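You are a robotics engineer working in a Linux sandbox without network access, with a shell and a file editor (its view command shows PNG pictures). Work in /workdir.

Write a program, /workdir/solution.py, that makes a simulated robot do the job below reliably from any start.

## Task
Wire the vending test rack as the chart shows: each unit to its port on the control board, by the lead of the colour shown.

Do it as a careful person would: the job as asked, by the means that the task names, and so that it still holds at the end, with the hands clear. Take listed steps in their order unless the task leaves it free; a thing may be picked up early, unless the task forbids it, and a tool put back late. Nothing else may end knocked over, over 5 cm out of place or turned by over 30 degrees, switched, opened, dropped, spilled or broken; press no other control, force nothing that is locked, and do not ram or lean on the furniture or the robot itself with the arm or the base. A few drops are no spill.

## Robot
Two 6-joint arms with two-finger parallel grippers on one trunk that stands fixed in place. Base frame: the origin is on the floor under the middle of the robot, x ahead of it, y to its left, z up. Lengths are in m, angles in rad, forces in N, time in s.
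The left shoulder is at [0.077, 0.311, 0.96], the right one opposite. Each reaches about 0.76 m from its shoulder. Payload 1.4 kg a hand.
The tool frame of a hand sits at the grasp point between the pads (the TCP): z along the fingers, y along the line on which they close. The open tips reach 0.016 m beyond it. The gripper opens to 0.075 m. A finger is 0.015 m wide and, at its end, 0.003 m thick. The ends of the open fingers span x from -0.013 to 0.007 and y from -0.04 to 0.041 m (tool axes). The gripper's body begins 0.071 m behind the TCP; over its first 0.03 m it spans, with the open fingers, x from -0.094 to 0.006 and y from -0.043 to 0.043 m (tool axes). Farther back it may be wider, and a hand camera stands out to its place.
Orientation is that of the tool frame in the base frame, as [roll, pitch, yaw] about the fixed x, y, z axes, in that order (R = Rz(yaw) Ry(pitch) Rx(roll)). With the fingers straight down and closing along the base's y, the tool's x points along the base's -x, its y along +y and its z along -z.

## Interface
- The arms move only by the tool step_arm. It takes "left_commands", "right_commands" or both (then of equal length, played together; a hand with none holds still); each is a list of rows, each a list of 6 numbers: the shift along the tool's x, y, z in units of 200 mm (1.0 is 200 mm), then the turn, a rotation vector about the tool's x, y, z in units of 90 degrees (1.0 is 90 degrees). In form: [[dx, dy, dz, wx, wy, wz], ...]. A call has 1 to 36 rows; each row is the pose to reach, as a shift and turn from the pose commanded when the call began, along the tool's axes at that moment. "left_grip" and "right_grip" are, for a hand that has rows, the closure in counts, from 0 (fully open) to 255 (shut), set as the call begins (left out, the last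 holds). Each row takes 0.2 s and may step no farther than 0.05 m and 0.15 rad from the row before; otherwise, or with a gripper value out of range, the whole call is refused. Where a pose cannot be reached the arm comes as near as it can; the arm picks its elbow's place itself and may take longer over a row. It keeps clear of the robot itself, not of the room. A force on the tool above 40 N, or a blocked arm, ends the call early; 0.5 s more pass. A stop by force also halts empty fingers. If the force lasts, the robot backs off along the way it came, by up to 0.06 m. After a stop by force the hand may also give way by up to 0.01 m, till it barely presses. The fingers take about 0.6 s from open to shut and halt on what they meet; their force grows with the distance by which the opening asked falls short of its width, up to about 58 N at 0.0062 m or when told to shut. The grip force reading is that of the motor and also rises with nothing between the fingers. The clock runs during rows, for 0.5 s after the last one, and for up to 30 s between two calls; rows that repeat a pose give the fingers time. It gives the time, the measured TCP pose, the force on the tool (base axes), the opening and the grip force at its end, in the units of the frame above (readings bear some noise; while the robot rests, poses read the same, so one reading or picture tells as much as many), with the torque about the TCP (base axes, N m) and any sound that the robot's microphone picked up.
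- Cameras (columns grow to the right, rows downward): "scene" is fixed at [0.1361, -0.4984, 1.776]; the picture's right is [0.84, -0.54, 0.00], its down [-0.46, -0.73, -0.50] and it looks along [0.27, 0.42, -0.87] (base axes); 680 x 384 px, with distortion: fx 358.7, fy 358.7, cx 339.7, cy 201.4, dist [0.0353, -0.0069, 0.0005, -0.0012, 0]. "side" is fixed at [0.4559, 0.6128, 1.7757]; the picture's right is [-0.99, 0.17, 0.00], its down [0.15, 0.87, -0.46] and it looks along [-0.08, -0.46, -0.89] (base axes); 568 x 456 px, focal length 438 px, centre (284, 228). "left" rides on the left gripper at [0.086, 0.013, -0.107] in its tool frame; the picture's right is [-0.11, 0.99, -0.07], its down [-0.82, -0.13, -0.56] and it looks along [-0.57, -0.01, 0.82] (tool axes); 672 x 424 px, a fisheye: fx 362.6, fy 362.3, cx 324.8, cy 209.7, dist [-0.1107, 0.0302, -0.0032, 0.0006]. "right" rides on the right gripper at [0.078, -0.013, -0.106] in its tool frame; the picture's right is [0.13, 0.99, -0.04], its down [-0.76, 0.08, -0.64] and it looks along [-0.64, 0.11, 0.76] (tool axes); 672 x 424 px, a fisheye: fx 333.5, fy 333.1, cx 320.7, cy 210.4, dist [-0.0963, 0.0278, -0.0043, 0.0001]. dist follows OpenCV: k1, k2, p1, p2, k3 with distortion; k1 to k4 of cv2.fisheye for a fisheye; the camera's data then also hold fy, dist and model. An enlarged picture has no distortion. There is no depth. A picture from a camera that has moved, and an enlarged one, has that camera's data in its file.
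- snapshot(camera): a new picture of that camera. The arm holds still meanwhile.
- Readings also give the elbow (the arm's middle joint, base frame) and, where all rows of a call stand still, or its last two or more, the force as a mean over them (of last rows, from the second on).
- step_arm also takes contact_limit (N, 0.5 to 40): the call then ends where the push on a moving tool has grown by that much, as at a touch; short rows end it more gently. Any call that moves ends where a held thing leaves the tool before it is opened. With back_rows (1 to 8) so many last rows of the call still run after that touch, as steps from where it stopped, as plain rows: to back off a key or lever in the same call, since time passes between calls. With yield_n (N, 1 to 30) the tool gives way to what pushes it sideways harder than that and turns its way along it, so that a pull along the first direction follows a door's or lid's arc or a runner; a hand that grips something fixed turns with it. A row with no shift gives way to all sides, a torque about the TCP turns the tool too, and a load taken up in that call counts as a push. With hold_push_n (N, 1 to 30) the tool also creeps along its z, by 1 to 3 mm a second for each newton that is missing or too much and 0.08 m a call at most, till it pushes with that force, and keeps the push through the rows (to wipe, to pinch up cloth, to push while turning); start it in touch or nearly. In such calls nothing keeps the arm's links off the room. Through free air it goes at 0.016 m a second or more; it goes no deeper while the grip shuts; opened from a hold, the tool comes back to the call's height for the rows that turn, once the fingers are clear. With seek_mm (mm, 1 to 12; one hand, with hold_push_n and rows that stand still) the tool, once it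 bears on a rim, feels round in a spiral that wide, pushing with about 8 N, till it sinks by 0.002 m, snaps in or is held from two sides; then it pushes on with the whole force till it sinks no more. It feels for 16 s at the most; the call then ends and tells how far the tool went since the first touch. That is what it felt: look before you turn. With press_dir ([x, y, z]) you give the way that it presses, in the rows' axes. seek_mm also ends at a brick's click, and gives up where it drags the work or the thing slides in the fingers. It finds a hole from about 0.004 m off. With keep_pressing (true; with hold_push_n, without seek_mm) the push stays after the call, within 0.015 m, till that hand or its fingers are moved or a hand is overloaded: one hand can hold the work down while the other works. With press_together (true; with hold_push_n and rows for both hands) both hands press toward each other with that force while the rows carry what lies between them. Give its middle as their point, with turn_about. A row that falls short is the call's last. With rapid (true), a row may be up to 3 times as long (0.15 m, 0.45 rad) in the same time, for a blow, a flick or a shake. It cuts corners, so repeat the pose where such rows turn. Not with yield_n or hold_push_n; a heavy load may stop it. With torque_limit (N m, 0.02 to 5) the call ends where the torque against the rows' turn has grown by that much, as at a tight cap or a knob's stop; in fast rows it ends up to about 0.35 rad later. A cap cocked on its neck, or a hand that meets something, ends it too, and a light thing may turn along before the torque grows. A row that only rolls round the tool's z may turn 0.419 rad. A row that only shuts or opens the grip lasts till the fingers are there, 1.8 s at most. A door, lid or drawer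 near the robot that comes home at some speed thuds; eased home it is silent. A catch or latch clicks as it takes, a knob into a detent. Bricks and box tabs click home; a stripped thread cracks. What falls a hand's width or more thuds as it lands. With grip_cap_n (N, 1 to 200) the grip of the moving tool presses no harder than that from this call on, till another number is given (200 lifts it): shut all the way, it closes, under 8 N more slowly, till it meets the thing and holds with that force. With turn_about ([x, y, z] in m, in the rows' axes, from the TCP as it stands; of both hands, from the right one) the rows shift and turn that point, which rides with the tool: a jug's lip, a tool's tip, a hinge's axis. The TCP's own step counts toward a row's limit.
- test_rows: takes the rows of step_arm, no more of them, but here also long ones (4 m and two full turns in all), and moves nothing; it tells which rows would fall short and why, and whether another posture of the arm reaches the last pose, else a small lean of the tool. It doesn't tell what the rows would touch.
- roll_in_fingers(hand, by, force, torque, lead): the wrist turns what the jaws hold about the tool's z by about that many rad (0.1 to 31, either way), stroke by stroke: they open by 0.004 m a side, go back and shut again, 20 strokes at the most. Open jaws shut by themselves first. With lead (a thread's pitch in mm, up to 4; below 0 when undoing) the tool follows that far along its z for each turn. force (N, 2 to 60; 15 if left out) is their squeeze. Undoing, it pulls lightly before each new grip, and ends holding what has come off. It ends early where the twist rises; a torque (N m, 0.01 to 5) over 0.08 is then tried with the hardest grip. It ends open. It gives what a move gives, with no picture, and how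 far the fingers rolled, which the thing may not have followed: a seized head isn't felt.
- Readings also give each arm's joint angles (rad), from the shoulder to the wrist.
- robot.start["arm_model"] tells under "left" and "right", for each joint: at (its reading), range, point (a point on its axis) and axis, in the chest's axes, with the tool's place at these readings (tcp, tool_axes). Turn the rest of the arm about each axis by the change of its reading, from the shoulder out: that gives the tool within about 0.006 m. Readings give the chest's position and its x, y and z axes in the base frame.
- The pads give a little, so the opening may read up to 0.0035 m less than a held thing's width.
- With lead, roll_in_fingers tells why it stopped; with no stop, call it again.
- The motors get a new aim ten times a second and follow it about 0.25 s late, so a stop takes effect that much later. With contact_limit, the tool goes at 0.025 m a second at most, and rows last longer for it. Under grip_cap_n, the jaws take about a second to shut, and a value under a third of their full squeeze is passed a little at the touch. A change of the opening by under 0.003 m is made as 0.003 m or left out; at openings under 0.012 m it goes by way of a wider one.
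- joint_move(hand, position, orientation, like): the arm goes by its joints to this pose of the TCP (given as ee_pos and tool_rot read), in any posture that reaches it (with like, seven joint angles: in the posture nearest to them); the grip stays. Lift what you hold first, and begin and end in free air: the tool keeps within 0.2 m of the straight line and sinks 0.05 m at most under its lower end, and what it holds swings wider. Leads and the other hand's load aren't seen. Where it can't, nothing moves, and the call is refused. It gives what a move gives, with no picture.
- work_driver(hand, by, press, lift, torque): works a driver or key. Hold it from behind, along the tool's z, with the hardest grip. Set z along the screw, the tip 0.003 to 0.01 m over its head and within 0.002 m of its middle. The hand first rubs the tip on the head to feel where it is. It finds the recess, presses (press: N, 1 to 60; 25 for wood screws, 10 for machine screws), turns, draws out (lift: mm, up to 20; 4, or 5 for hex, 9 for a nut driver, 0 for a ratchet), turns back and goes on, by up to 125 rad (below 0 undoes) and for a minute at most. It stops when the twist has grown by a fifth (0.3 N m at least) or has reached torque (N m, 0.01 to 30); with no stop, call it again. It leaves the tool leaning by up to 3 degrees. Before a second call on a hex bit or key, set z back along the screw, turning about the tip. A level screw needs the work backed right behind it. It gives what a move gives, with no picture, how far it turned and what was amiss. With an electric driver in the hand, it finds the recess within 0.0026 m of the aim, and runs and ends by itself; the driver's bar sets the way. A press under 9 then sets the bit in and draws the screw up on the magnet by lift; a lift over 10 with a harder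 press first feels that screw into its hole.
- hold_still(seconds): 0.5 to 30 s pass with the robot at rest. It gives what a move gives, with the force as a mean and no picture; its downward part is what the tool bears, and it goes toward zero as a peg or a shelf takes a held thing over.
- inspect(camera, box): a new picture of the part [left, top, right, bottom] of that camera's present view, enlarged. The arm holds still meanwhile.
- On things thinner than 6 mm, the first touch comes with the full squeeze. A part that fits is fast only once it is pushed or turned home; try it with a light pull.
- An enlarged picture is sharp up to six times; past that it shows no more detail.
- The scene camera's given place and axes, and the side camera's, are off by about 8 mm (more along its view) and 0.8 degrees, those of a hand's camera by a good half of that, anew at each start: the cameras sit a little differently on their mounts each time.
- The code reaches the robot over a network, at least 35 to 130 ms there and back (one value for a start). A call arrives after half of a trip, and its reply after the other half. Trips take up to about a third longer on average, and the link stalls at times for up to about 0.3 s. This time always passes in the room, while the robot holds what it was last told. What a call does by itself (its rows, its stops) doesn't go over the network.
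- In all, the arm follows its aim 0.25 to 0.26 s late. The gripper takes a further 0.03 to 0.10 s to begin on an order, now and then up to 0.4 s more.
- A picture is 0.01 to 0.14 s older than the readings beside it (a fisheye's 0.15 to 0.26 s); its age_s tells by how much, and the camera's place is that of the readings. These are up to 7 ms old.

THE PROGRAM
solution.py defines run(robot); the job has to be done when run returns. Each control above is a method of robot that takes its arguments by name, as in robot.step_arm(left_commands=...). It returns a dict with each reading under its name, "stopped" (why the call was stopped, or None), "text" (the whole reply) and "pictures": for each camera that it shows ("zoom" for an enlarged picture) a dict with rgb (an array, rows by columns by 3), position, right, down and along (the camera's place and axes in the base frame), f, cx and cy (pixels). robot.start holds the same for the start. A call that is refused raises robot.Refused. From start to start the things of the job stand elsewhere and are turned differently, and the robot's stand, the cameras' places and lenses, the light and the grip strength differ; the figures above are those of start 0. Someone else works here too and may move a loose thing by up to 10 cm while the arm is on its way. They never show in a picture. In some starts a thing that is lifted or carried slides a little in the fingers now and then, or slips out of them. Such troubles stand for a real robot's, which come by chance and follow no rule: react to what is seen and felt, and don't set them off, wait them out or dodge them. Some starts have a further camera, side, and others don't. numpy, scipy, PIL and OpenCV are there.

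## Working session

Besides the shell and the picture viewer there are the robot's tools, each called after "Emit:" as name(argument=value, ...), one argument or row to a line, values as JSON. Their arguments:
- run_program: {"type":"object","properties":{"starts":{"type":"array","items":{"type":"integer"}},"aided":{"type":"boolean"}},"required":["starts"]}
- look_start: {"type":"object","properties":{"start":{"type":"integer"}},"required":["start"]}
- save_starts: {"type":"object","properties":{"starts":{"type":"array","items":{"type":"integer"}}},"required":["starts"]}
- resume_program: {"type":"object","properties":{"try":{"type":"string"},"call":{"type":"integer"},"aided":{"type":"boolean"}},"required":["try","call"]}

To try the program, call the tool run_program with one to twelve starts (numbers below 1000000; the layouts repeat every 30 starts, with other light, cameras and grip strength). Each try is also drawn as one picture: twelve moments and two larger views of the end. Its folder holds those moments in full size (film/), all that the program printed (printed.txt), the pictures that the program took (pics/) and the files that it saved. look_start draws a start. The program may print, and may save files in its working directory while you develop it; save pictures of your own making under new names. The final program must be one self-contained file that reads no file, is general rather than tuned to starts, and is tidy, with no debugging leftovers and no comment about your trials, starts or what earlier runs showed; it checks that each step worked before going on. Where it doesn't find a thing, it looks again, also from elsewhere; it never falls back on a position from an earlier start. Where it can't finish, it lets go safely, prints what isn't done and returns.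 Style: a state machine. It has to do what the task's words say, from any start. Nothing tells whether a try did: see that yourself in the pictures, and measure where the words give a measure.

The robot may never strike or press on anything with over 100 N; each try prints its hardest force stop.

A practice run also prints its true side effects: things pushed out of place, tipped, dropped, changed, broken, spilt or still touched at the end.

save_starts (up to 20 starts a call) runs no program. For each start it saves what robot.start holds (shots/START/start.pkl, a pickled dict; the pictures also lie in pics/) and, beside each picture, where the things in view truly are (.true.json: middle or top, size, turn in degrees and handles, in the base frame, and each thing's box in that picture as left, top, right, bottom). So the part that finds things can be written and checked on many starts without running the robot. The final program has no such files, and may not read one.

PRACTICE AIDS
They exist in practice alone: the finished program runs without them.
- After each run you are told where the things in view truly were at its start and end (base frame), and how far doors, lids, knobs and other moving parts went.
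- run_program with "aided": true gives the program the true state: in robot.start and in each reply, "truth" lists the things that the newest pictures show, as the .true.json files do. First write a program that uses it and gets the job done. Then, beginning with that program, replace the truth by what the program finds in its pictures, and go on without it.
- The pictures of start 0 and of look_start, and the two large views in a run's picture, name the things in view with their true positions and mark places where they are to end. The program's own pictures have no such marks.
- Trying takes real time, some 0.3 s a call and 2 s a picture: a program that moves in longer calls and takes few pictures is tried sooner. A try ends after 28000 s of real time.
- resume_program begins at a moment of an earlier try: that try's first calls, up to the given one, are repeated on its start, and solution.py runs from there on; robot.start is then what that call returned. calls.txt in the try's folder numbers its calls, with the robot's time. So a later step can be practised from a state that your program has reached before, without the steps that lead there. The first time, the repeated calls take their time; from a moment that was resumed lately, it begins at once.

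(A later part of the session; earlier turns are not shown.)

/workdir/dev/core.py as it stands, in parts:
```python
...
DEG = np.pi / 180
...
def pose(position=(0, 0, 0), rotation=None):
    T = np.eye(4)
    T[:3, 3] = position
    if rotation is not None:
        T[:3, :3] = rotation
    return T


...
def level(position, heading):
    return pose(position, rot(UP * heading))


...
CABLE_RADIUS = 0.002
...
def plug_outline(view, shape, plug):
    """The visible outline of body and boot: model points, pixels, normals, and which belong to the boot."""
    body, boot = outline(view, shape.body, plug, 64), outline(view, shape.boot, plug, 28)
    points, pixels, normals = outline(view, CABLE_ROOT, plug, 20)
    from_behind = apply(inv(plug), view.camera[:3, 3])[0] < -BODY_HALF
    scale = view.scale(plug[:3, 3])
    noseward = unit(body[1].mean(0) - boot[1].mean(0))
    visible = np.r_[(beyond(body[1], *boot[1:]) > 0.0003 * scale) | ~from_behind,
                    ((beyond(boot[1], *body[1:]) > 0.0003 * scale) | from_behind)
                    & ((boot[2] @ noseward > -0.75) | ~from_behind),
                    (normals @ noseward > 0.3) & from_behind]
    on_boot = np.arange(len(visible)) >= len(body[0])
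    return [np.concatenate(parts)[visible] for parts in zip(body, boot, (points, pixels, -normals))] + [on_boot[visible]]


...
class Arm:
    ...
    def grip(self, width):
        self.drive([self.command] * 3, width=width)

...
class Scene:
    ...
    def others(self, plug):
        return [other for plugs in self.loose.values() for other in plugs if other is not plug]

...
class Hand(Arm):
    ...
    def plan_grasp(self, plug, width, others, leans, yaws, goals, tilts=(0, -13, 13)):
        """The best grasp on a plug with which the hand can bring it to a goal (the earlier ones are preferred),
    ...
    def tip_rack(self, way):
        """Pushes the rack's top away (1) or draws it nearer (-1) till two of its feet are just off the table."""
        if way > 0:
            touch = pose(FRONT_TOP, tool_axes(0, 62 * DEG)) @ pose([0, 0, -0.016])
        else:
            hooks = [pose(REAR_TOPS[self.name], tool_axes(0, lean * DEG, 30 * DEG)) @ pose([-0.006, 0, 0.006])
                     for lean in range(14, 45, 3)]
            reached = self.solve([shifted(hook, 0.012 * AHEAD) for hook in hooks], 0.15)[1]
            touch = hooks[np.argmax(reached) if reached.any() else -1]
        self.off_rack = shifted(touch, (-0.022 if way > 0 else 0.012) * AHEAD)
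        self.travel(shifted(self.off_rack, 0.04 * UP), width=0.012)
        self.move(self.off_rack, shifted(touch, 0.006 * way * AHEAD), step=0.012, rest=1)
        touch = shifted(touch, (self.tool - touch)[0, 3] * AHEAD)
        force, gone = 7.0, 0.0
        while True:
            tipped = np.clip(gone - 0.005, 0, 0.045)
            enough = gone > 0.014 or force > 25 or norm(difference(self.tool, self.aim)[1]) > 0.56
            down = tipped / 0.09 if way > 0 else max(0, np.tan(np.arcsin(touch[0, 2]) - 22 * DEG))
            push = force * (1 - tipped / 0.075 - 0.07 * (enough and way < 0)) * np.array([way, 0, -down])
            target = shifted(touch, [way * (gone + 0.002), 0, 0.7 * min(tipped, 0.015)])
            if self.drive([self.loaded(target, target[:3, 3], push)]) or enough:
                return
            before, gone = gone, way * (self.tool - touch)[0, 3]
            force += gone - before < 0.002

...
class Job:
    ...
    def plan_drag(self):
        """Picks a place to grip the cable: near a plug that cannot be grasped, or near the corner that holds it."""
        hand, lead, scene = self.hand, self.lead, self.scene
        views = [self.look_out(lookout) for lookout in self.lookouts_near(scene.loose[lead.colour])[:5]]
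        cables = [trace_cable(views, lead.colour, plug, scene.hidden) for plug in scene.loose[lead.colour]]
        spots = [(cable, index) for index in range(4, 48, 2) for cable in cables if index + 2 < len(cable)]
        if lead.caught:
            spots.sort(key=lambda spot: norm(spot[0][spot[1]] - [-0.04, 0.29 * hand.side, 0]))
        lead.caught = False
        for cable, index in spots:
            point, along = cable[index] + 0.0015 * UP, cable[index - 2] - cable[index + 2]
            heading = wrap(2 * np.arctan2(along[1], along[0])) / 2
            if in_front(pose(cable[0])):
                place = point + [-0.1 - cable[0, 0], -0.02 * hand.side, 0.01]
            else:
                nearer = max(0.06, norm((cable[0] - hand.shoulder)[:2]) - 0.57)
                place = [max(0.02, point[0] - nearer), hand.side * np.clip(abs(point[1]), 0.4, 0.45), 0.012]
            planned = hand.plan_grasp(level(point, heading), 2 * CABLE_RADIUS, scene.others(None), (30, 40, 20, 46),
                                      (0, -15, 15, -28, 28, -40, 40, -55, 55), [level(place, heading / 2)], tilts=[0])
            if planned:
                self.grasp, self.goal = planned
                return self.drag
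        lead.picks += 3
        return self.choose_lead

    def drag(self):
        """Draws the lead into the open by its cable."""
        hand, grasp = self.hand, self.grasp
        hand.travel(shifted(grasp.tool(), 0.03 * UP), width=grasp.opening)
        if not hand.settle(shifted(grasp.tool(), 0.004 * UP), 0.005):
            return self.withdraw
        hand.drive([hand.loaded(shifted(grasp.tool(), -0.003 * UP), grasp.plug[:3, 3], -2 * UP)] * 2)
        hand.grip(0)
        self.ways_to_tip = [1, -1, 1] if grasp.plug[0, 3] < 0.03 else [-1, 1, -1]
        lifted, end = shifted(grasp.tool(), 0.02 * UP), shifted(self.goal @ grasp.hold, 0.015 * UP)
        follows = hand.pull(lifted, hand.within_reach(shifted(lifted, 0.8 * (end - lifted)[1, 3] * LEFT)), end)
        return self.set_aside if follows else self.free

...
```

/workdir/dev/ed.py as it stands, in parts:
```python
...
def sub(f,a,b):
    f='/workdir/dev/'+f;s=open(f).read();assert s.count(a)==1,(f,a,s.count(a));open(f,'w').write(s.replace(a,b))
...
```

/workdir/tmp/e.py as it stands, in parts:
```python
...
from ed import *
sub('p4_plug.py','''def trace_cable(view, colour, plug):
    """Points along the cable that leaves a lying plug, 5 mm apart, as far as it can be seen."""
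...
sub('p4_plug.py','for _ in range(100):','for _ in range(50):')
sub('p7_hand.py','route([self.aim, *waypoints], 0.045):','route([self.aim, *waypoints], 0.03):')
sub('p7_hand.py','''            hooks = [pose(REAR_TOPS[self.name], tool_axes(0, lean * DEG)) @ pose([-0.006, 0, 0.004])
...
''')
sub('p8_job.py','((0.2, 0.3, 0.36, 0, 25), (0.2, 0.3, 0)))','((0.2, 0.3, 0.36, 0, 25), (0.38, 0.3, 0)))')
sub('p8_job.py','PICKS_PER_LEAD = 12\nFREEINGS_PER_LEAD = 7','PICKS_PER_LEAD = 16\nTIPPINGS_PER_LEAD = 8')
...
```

```bash
cd /workdir && cat dev/stub_full.py dev/dbg.py dev/exp9.py; cat solution.py | head -80; cat tmp/sum.py; ls runs | tail -3
```

```text
import sys,time
sys.path.insert(0,'/workdir/dev')
import dbg,core
core.PICKS_PER_LEAD=8
def run(robot):
    t=time.time(); dbg.run(robot,lambda job,state:time.time()-t>2400)
from harness import *
import core,functools,traceback
from core import *
from exp import true_rack,true_plugs
def fmt(x):
    if isinstance(x,np.ndarray) and x.shape==(4,4): return show(x)
    if isinstance(x,(tuple,list)): return '('+', '.join(map(fmt,x))+')'
    if isinstance(x,(float,np.floating)): return '%.2f'%x
    if isinstance(x,Grasp): return f'twist {show(x.twist)[10:]} hold {show(x.hold)} open {x.opening:.3f} plug {show(x.plug)}'
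    return str(x)
def spy(cls,name,extra=lambda s,*a:''):
    f=getattr(cls,name)
    @functools.wraps(f)
    def g(s,*a,**k):
        r=f(s,*a,**k);print('     ',name,fmt(r),extra(s,*a));return r
    setattr(cls,name,g)
spy(Hand,'confirm');spy(Hand,'plan_grasp');spy(Hand,'in_socket');spy(Hand,'measure_hold',lambda s,*a:f'w {s.width} {fmt(s.hold)}')
spy(Arm,'centre_camera',lambda s,*a:np.round((s.mount-s.given_mount)[:3,3]*1e3,1));spy(Arm,'calibrate',lambda s,*a:fmt(inv(s.base)))
spy(Job,'sight_rack',lambda s,*a:'' if s.hand.hold is None else f'tip {np.round((apply(s.hand.held,s.lead.shape.tip)-(seat(s.socket)[:3,3]*[0,1,1] if s.socket else 0))*1e3,1)} {fmt(s.hand.held)}')
spy(Hand,'press',lambda s,p,f,*a:f'F {f} {'snap'*s.snaps} read {np.round(s.force,1)} enc {fmt(s.held)} w {s.width}')
_d=Arm.drive
def drive(s,*a,**k):
    r=_d(s,*a,**k)
    if r or s.robot.last.get('heard'): print('      !!',s.name,r,s.robot.last.get('heard'),fmt(s.tool),np.round(s.force,1))
    fr=sys._getframe(1)
    if fr.f_code.co_name in('tip_rack','tug') and fr.f_locals['force']>10:print('      ',fr.f_code.co_name,fr.f_locals['force'],np.round(s.tool[:3,3]*1e3,1),'lag %.3f'%s.lag,np.round(s.force),s.width)
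    return r
spy(Hand,'pull',lambda s,*a:np.round(s.tool[:3,3]*1e3));spy(Arm,'settle',lambda s,T,w:np.round((s.tool-T)[:3,3]*1e3,1))
Arm.drive=drive
def save(job,state):
    os.makedirs('st',exist_ok=True);robot=job.hands[0].robot
    for h in job.hands:h.robot=None
    pickle.dump((job,state.__name__),open(f'st/{robot.n:04d}.pkl','wb'))
    for h in job.hands:h.robot=robot
def loop(job,state,stop=lambda job,state:False):
    robot=job.hands[0].robot;t0=time.time();last=-1
    while state and not stop(job,state):
        tr=''
        if robot.rack and job.lead: tr=fmt(true_plugs(robot.truth,job.lead.colour,true_rack([robot.rack])))
        print(f'[{robot.n}] t={robot.clock:.0f} rt={time.time()-t0:.0f}',state.__name__.upper(),job.lead and job.lead.colour,job.socket,tr if state.__name__ in('plan','enter','choose_lead','check','drag','put_back') else '')
        if robot.n!=last: save(job,state)
        last=robot.n
        try: state=state()
        except Exception: traceback.print_exc(file=sys.stdout);break
    print('END',sorted(job.scene.filled),len(job.scene.filled))
def run(robot,stop=lambda job,state:False):
    sys.stdout=open('out.txt','w',1)
    job=Job(Proxy(robot));loop(job,job.calibrate,stop)
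def patch(job):
    if not hasattr(job,'latched'):
        job.latched=set(job.scene.filled);job.repushes=dict.fromkeys(SOCKETS,0)
        for h in job.hands:h.snaps=0;h.failed_grasps=[]
    for h in job.hands:h.__dict__.setdefault('off_rack',None);h.__dict__.setdefault('command_known',True)
    job.hands[1].partner,job.hands[0].partner=job.hands
    for l in job.leads:l.__dict__.setdefault('tippings',0);l.__dict__.setdefault('caught',False)
    return job
def restore(robot,run,n):
    sys.stdout=open('out.txt','w',1)
    job,name=pickle.load(open(f'/workdir/runs/{run}/st/{n:04d}.pkl','rb'));robot=Proxy(robot,n)
    for h in job.hands:h.robot=robot
    return patch(job),getattr(job,name,None)
from dbg import *
import dbg
def rk(robot): r=robot.rack; return r and (r['centre'],r['yaw'],r.get('tilt'))
def peek(s,tag):
    s.robot.snapshot(camera='scene');s.look([.05,s.tool[1,3],.1],.9);print('   RACK',tag,rk(s.robot))
_l=Hand.lower_rack
def lower(s):
    peek(s,'up');_l(s)
Hand.lower_rack=lower
def run(robot,which=slice(2,4)):
    sys.stdout=open('out.txt','w',1)
    job=Job(Proxy(robot));loop(job,job.calibrate,lambda j,s:s.__name__=='choose_lead');print('   RACK',rk(job.hand.robot))
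    for lead in job.leads:lead.picks=99
    for lead in job.leads[which]:
        lead.picks=PICKS_PER_LEAD-7;last=[]
        loop(job,job.choose_lead,lambda j,s:last.append(s.__name__) or s.__name__ in('land','finish','carry'))
        if last[-1]=='land':
            print('FREED',lead.colour);h=job.hand;h.look([.12,h.side*.4,0],.8)
            h.move(h.within_reach(level([.14,h.side*.42,.012],0)@hold_at(35*DEG)),step=.025);h.let_go(.05*UP)
        lead.picks=99
    save(job,job.choose_lead)
import sys
sys.path.insert(0,'/workdir/dev')
from dbg import *
def run(robot):
    job,state=restore(robot,'036_start6',88);sys.stdout=sys.__stdout__
    h=job.hands[0]
    for lean,side,depth in((26,30,.006),(26,0,.006),(26,0,-.004),(20,0,.012)):
        touch=pose(REAR_TOPS['left'],tool_axes(0,lean*DEG,side*DEG))@pose([-.006,0,depth])
        h.off_rack=shifted(touch,.012*AHEAD);h.travel(shifted(h.off_rack,.04*UP),width=.012)
        h.move(h.off_rack,shifted(touch,-.006*AHEAD),step=.012,rest=1);touch=shifted(touch,(h.tool-touch)[0,3]*AHEAD)
        o=[]
        for F,U in [(7,0),(10,0),(12,0),(14,0)]+[(14,u) for u in range(1,10)]:
            h.drive([h.loaded(shifted(touch,-.005*AHEAD),touch[:3,3],np.array([-F,0,U]))]*2)
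            d=(h.tool-touch)[:3,3]*1e3;o.append(f'{F},{U}:({d[0]:.1f},{d[2]:.1f})')
            if d[2]>9 or d[0]<-12:break
        h.robot.snapshot(camera='scene');h.look([.05,.25,.1],.9)
        print(lean,side,depth,' '.join(o),h.robot.rack.get('tilt'));h.lower_rack()
import sys,re,glob
ab=dict(CHOOSE_LEAD='',LOCATE='l',PLAN='',PICK='P',CARRY='c',ALIGN='a',ENTER='e',PUSH='u',CHECK='R',DRAG='D',PLAN_DRAG='',SET_ASIDE='s',PUT_BACK='T',BACK_OUT='b',REGRIP='G',HOIST='H',LAY_DOWN='L',RECOVER='X',FREE='F',LAND='',WITHDRAW='W')
for p in sys.argv[1:]:
  for d in sorted(glob.glob(f'/workdir/runs/{p}*'),key=lambda d:int(d.split('start')[1])):
    o='';col=None;last=''
    for l in open(d+'/out.txt'):
        m=re.match(r'\[(\d+)\] t=(\d+) rt=(\d+) (\w+) (\w+) (\w+)',l)
        if m:
            if m[4]=='LOCATE' and m[5]!=col: col=m[5];o+=f'\n    {col}@{m[1]}:'
            o+=(' ' if m[4]=='LOCATE' else '')+ab.get(m[4],f'<{m[4].lower()}>' if col else '');last=m[0]
            if m[4]=='CHECK':o+=f'({m[6][:2]},{F})' if F else '';F=''
        elif 'press' in l:
            if 'snap' in l:F=re.search(r' F (\S+)',l)[1]
        elif '!!' in l and ' None ' not in l:o+='!'
        elif 'plan_grasp None' in l:o+='-'
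        elif 'measure_hold False' in l:o+='?'
        elif 'in_socket None' in l:o+='0'
        elif 'sight_rack False' in l:o+='#'
        elif 'centre_camera False' in l:o+=' nocentre'
        elif l.startswith('END') or 'Error' in l or 'Refused' in l:o+='\n    '+l.strip()[-70:]
        if m and m[4] in('ENTER','REGRIP'):F='-'
    print(d.split('/')[-1],last,o)
036_start6
036_start70
037_start6
```

View /workdir/start0/pics/000_side.png

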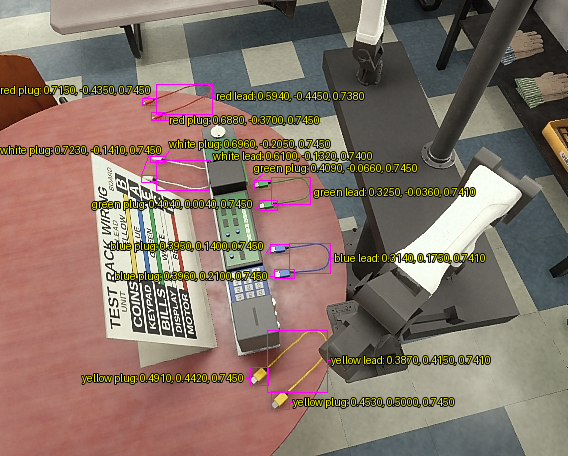

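```bash
cd /workdir && cat runs/037_start6/printed.txt | head -20; cat dev/harness.py; cat tmp/fr.py; ls runs/028_start16
```

```text
26 30 0.006 7,0:(-2.8,4.0) 10,0:(-3.3,4.1) 12,0:(-3.8,4.1) 14,0:(-4.6,4.0) 14,1:(-4.7,4.2) 14,2:(-4.7,4.9) 14,3:(-4.9,5.3) 14,4:(-5.0,5.2) 14,5:(-6.8,9.5) 0
26 0 0.006 7,0:(-3.6,-2.6) 10,0:(-4.7,-3.0) 12,0:(-5.5,-2.6) 14,0:(-6.0,-2.3) 14,1:(-6.3,-1.8) 14,2:(-6.1,-2.4) 14,3:(-6.0,-1.7) 14,4:(-5.9,-1.4) 14,5:(-7.9,3.7) 14,6:(-9.7,7.0) 14,7:(-11.0,10.2) 0
26 0 -0.004 7,0:(-4.4,-1.0) 10,0:(-5.3,-1.2) 12,0:(-6.0,-1.4) 14,0:(-8.1,-0.4) 14,1:(-8.0,-0.2) 14,2:(-7.7,0.2) 14,3:(-7.9,0.5) 14,4:(-7.8,0.7) 14,5:(-8.2,3.1) 14,6:(-44.6,8.8) 0
20 0 0.012 7,0:(-4.2,-1.3) 10,0:(-5.3,-1.3) 12,0:(-5.5,-1.4) 14,0:(-6.0,-1.5) 14,1:(-6.0,-1.3) 14,2:(-5.5,0.1) 14,3:(-5.7,-0.4) 14,4:(-5.5,-0.4) 14,5:(-6.0,0.8) 14,6:(-14.5,6.7) 5
import sys,pickle,time,os,json,numpy as np,cv2
sys.path.insert(0,'/workdir/dev')
import core
np.set_printoptions(precision=4,suppress=True,linewidth=170)
class Proxy:
    def __init__(s,robot,n=0):
        s.r=robot;s.clock=0;s.start=robot.start;s.Refused=robot.Refused;s.n=n;s.truth=robot.start.get('truth');s.log=open('log.pkl','wb');s.last=None;s.rack=([t for t in s.truth or [] if 'rack' in t['name']]+[None])[0]
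    def __getattr__(s,name):
        def f(**k):
            t=time.time();o=getattr(s.r,name)(**k);s.n+=1;s.last=o;s.clock=o.get('clock',s.clock)
            if o.get('truth'):
                s.truth=o['truth']
                for u in s.truth:
                    if 'rack' in u['name']: s.rack=u
            pickle.dump((s.n,name,k,{a:b for a,b in o.items() if a!='pictures'},time.time()-t),s.log);s.log.flush()
            return o
        return f
_look=core.Arm.picture
def look(self,*a,**k):
    v=_look(self,*a,**k);os.makedirs('v',exist_ok=True)
    fr=sys._getframe(1)
    while fr.f_code.co_name in('look','close_up'):fr=fr.f_back
    tag=fr.f_code.co_name
    v.tag=f'{self.robot.n:04d}_{self.name[0]}_{tag}'
    pickle.dump(dict(png=cv2.imencode('.png',v.rgb.astype(np.uint8))[1],f=v.f,c=v.centre,camera=v.camera,tool=self.tool,reading=self.reading,mount=self.mount,width=self.width,base=self.base,angles=self.angles,truth=self.robot.last.get('truth')),open(f'v/{v.tag}.pkl','wb'))
    return v
core.Arm.picture=look
def loadview(f):
    d=pickle.load(open(f,'rb'));v=core.View(dict(rgb=cv2.imdecode(d['png'],1),f=d['f'],cx=d['c'][0],cy=d['c'][1]),d['camera']);v.d=d;v.tag=f;return v
def loadlog(run):
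    L=[];f=open(run+'/log.pkl','rb')
    while 1:
        try:L.append(pickle.load(f))
        except Exception: return L
def montage(ims,cols,out,sc=1,labels=None):
    ims=[cv2.resize(np.clip(i,0,255).astype(np.uint8),None,fx=sc,fy=sc,interpolation=cv2.INTER_AREA if sc<1 else cv2.INTER_CUBIC) for i in ims]
    H=max(i.shape[0] for i in ims);W=max(i.shape[1] for i in ims);M=np.zeros((H*((len(ims)+cols-1)//cols),W*cols,3),np.uint8)
    for k,i in enumerate(ims):
        if i.ndim==2:i=np.dstack([i]*3)
        if labels:
            cv2.putText(i,str(labels[k]),(3,14),0,.5,(0,0,0),3);cv2.putText(i,str(labels[k]),(3,14),0,.5,(0,255,255),1)
        M[k//cols*H:k//cols*H+i.shape[0],k%cols*W:k%cols*W+i.shape[1]]=i
    cv2.imwrite(out,M[:,:,::-1])
def show(T): return f"{np.round(T[:3,3]*1000,1)} rpy{np.round(np.degrees(core.Rotation.from_matrix(T[:3,:3]).as_euler('xyz')),1)}"
def crop(v,P,shape,size=330,half=.03,col=(0,255,0),others=()):
    c=v.project(P[:3,3]);k=size/(2*half*v.scale(P[:3,3]))
    M=np.array([[-k,0,size/2+k*c[0]],[0,-k,size/2+k*c[1]]])
    im=np.clip(cv2.warpAffine(v.rgb,M,(size,size),flags=cv2.INTER_CUBIC),0,255).astype(np.uint8)
    for T,cl in [(P,col)]+list(others):
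        for p in core.plug_outline(v,shape,T)[1]:
            q=M@np.r_[p,1];cv2.circle(im,(int(q[0]*16),int(q[1]*16)),12,cl,-1,cv2.LINE_AA,4)
    return im

def save_arms(arms,*extra,name='arms.pkl'):
    robot=arms[0].robot
    for a in arms: a.robot=None
    pickle.dump((arms,robot.n,extra),open(name,'wb'));print('saved at call',robot.n)
    for a in arms: a.robot=robot
def load_arms(robot,run,name='arms.pkl'):
    arms,n,extra=pickle.load(open(f'/workdir/runs/{run}/{name}','rb'));robot=Proxy(robot,n)
    for a in arms: a.robot=robot
    return (robot,arms)+tuple(extra)
import sys,re,glob
for d in sorted(sum([glob.glob(f'/workdir/runs/{p}*') for p in sys.argv[1:]],[])):
    o=d[14:];seq=[]
    for l in open(d+'/out.txt'):
        m=re.match(r'\s+tip_rack ([\d.]+) \[(.*?)\] lag',l)
        if m:seq.append((float(m[1]),*map(float,m[2].split())));continue
        if seq and '!!' not in l:
            a,b=seq[0],seq[-1];o+=f" {'B' if a[1]<30 else 'F'} z{a[3]:.0f} {b[0]:.0f}N d({b[1]-a[1]:.0f},{b[3]-a[3]:.0f})";seq=[]
        m=re.match(r'\[(\d+)\] t=\d+ rt=\d+ (FREE|HOIST|DRAG|PUT_BACK|WITHDRAW|RECOVER) (\w)',l)
        if m:o+=f'\n  {m[1]} {m[2]} {m[3]}'
        elif ' pull ' in l:o+=' '+re.sub(r'[. ]+',' ',l.strip()[5:]).replace('True','1').replace('False','0')
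        elif 'RACK up' in l:o+=' '+l.strip()[8:]
        elif '!!' in l:o+=' !'+l.strip()[3:60]
        elif 'FREED' in l or 'Error' in l:o+=' '+l.strip()
    print(o)
calls.txt
film
film.png
log.pkl
out.txt
pics
printed.txt
solution.py
st
v
```

```bash
cd /workdir && cat dev/ed.py dev/build.sh && python - <<'E'
import sys;sys.path.insert(0,'dev')
from ed import *
import os;print(os.getcwd())
E
```

```text
import re
def sub(f,a,b):
    f='/workdir/dev/'+f;s=open(f).read();assert s.count(a)==1,(f,a,s.count(a));open(f,'w').write(s.replace(a,b))
def subf(f,name,new):
    f='/workdir/dev/'+f;new=new.strip('\n');indent=re.match(' *',new)[0]
    s=open(f).read();m=re.search(rf'^{indent}def {name}\(.*?(?=\n\n{indent}(def |@|class )|\n\n\n|\Z)',s,re.S|re.M);assert m,name
    open(f,'w').write(s[:m.start()]+new+s[m.end():])
cd /workdir/dev; cat p[0-9]_*.py > core.py
/workdir
```

```bash
cd /workdir && python - <<'E'
import sys;sys.path.insert(0,'dev')
from ed import *
sub('p7_hand.py','@ pose([-0.006, 0, 0.006])','@ pose([-0.006, 0, 0.012])')
sub('p7_hand.py','max(0, np.tan(np.arcsin(touch[0, 2]) - 22 * DEG))','max(-0.3, np.tan(np.arcsin(touch[0, 2]) - 36 * DEG))')
sub('p8_job.py','''        lead.caught = False
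        for cable, index in spots:
''','''        for yaws, (cable, index) in itertools.product(((0, -15, 15, -28, 28), (-40, 40, -55, 55)), spots):
''')
sub('p8_job.py','''            planned = hand.plan_grasp(level(point, heading), 2 * CABLE_RADIUS, scene.others(None), (30, 40, 20, 46),
                                      (0, -15, 15, -28, 28, -40, 40, -55, 55), [level(place, heading / 2)], tilts=[0])
''','''            planned = hand.plan_grasp(level(point, heading), 0.012, scene.others(None), (20, 30, 40, 46), yaws,
                                      [level(place, heading / 2)], tilts=[0])
''')
sub('p8_job.py','''        lead.picks += 3
        return self.choose_lead''','''        lead.picks += 3
        lead.caught = False
        return self.choose_lead''')
sub('p8_job.py','''        hand.grip(0)
        self.ways_to_tip = [1, -1, 1]''','''        hand.grip(0)
        if self.lead.caught and hand.width < 0.0001:
            return self.withdraw
        self.lead.caught = False
        self.ways_to_tip = [1, -1, 1]''')
sub('p4_plug.py','''    return [np.concatenate(parts)[visible] for parts in zip(body, boot, (points, pixels, -normals))] + [on_boot[visible]]''',
'''    root = points, pixels, -normals
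    return [np.concatenate(parts)[visible] for parts in zip(body, boot, root)] + [on_boot[visible]]''')
E
sh dev/build.sh; awk 'length>120' dev/core.py; cp dev/core.py solution.py
```

```text
(no output)
```

Emit:
run_program(
  starts=[2,5],
)

```text
start 2: the program ran to its end; ended at 572 s after 522 calls; force stops 0; side effects: none; picture: runs/038_start2/film.png
truly, at the start (base frame, m): yellow lead middle [0.662, 0.443, 0.745]; yellow plug middle [0.769, 0.444, 0.749], turned -108.0 degrees; yellow plug middle [0.748, 0.378, 0.749], turned -108.0 degrees; blue lead middle [0.364, 0.169, 0.745]; blue plug middle [0.449, 0.193, 0.749], turned -98.0 degrees; blue plug middle [0.439, 0.124, 0.749], turned -98.0 degrees; green lead middle [0.344, -0.091, 0.745]; green plug middle [0.427, -0.059, 0.749], turned -92.0 degrees; green plug middle [0.424, -0.129, 0.749], turned -92.0 degrees; white lead middle [0.461, -0.336, 0.746]; white plug middle [0.574, -0.296, 0.749], turned -81.0 degrees; white plug middle [0.561, -0.344, 0.75], turned -73.0 degrees; red lead middle [0.504, -0.411, 0.747]; red plug middle [0.621, -0.417, 0.749], turned -106.0 degrees; red plug middle [0.61, -0.465, 0.749], turned -106.0 degrees
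truly, at the end (base frame, m): yellow lead middle [0.417, 0.231, 0.765]; yellow plug middle [0.511, 0.324, 0.787], turned -92.0 degrees; yellow plug middle [0.498, 0.125, 0.787], turned -96.0 degrees; blue lead middle [0.422, 0.205, 0.777]; blue plug middle [0.505, 0.235, 0.787], turned -93.0 degrees; blue plug middle [0.5, 0.165, 0.787], turned -93.0 degrees; green lead middle [0.406, -0.027, 0.777]; green plug middle [0.489, 0.002, 0.787], turned -95.0 degrees; green plug middle [0.484, -0.068, 0.787], turned -94.0 degrees; white lead middle [0.397, -0.026, 0.763]; white plug middle [0.493, 0.083, 0.787], turned -93.0 degrees; white plug middle [0.477, -0.148, 0.787], turned -95.0 degrees; red lead middle [0.388, -0.082, 0.765]; red plug middle [0.489, 0.043, 0.787], turned -93.0 degrees; red plug middle [0.472, -0.22, 0.787], turned -94.0 degrees

start 5: the program ran to its end; ended at 553 s after 504 calls; force stops 0; side effects: none; picture: runs/038_start5/film.png
truly, at the start (base frame, m): yellow lead middle [0.573, 0.325, 0.738]; yellow plug middle [0.666, 0.343, 0.743], turned -83.0 degrees; yellow plug middle [0.674, 0.274, 0.743], turned -83.0 degrees; blue lead middle [0.302, 0.04, 0.739]; blue plug middle [0.374, 0.09, 0.743], turned -79.0 degrees; blue plug middle [0.388, 0.022, 0.743], turned -79.0 degrees; green lead middle [0.293, -0.108, 0.739]; green plug middle [0.381, -0.099, 0.743], turned -107.0 degrees; green plug middle [0.36, -0.165, 0.743], turned -107.0 degrees; white lead middle [0.393, -0.358, 0.738]; white plug middle [0.507, -0.355, 0.743], turned -107.0 degrees; white plug middle [0.487, -0.422, 0.743], turned -107.0 degrees; red lead middle [0.479, -0.534, 0.737]; red plug middle [0.577, -0.464, 0.743], turned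 -71.0 degrees; red plug middle [0.6, -0.53, 0.743], turned -71.0 degrees; vending test rack middle [0.506, -0.007, 0.798], turned -96.0 degrees
truly, at the end (base frame, m): yellow lead middle [0.378, 0.184, 0.765]; yellow plug middle [0.474, 0.264, 0.78], turned -95.0 degrees; yellow plug middle [0.452, 0.065, 0.78], turned -97.0 degrees; blue lead middle [0.382, 0.15, 0.765]; blue plug middle [0.464, 0.176, 0.78], turned -96.0 degrees; blue plug middle [0.456, 0.106, 0.78], turned -97.0 degrees; green lead middle [0.355, -0.083, 0.77]; green plug middle [0.439, -0.057, 0.78], turned -96.0 degrees; green plug middle [0.431, -0.127, 0.78], turned -96.0 degrees; white lead middle [0.345, -0.081, 0.757]; white plug middle [0.446, 0.024, 0.78], turned -96.0 degrees; white plug middle [0.421, -0.207, 0.78], turned -97.0 degrees; red lead middle [0.336, -0.137, 0.758]; red plug middle [0.441, -0.017, 0.78], turned -95.0 degrees; red plug middle [0.413, -0.279, 0.781], turned -96.0 degrees
```

View /workdir/runs/038_start2/film.png

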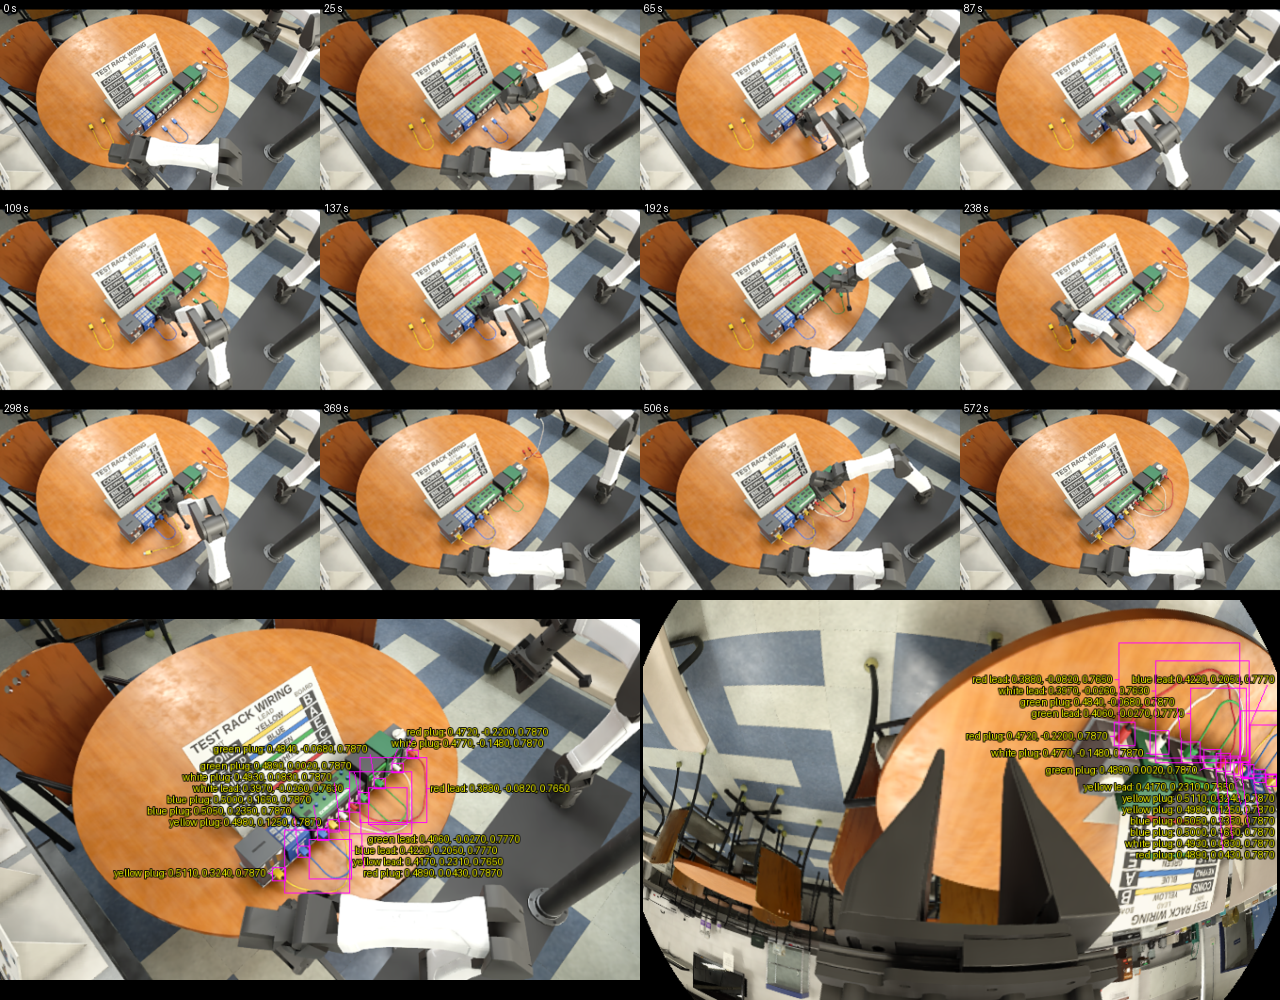

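```bash
cd /workdir; cat runs/038_start*/printed.txt; cp dev/core.py dev/fallback_038.py; cat > dev/stub_full.py <<'E'
import sys,time
sys.path.insert(0,'/workdir/dev')
import dbg,core
core.PICKS_PER_LEAD=10
def run(robot):
    t=time.time(); dbg.run(robot,lambda job,state:time.time()-t>3000)
E
cp dev/stub_full.py solution.py; df -h . | tail -1
```

```text
/dev/vda        252G   11G   71G  14% /
```

```bash
cd /workdir && cat solution.py
```

```text
import sys,time
sys.path.insert(0,'/workdir/dev')
import dbg,core
core.PICKS_PER_LEAD=10
def run(robot):
    t=time.time(); dbg.run(robot,lambda job,state:time.time()-t>3000)
```

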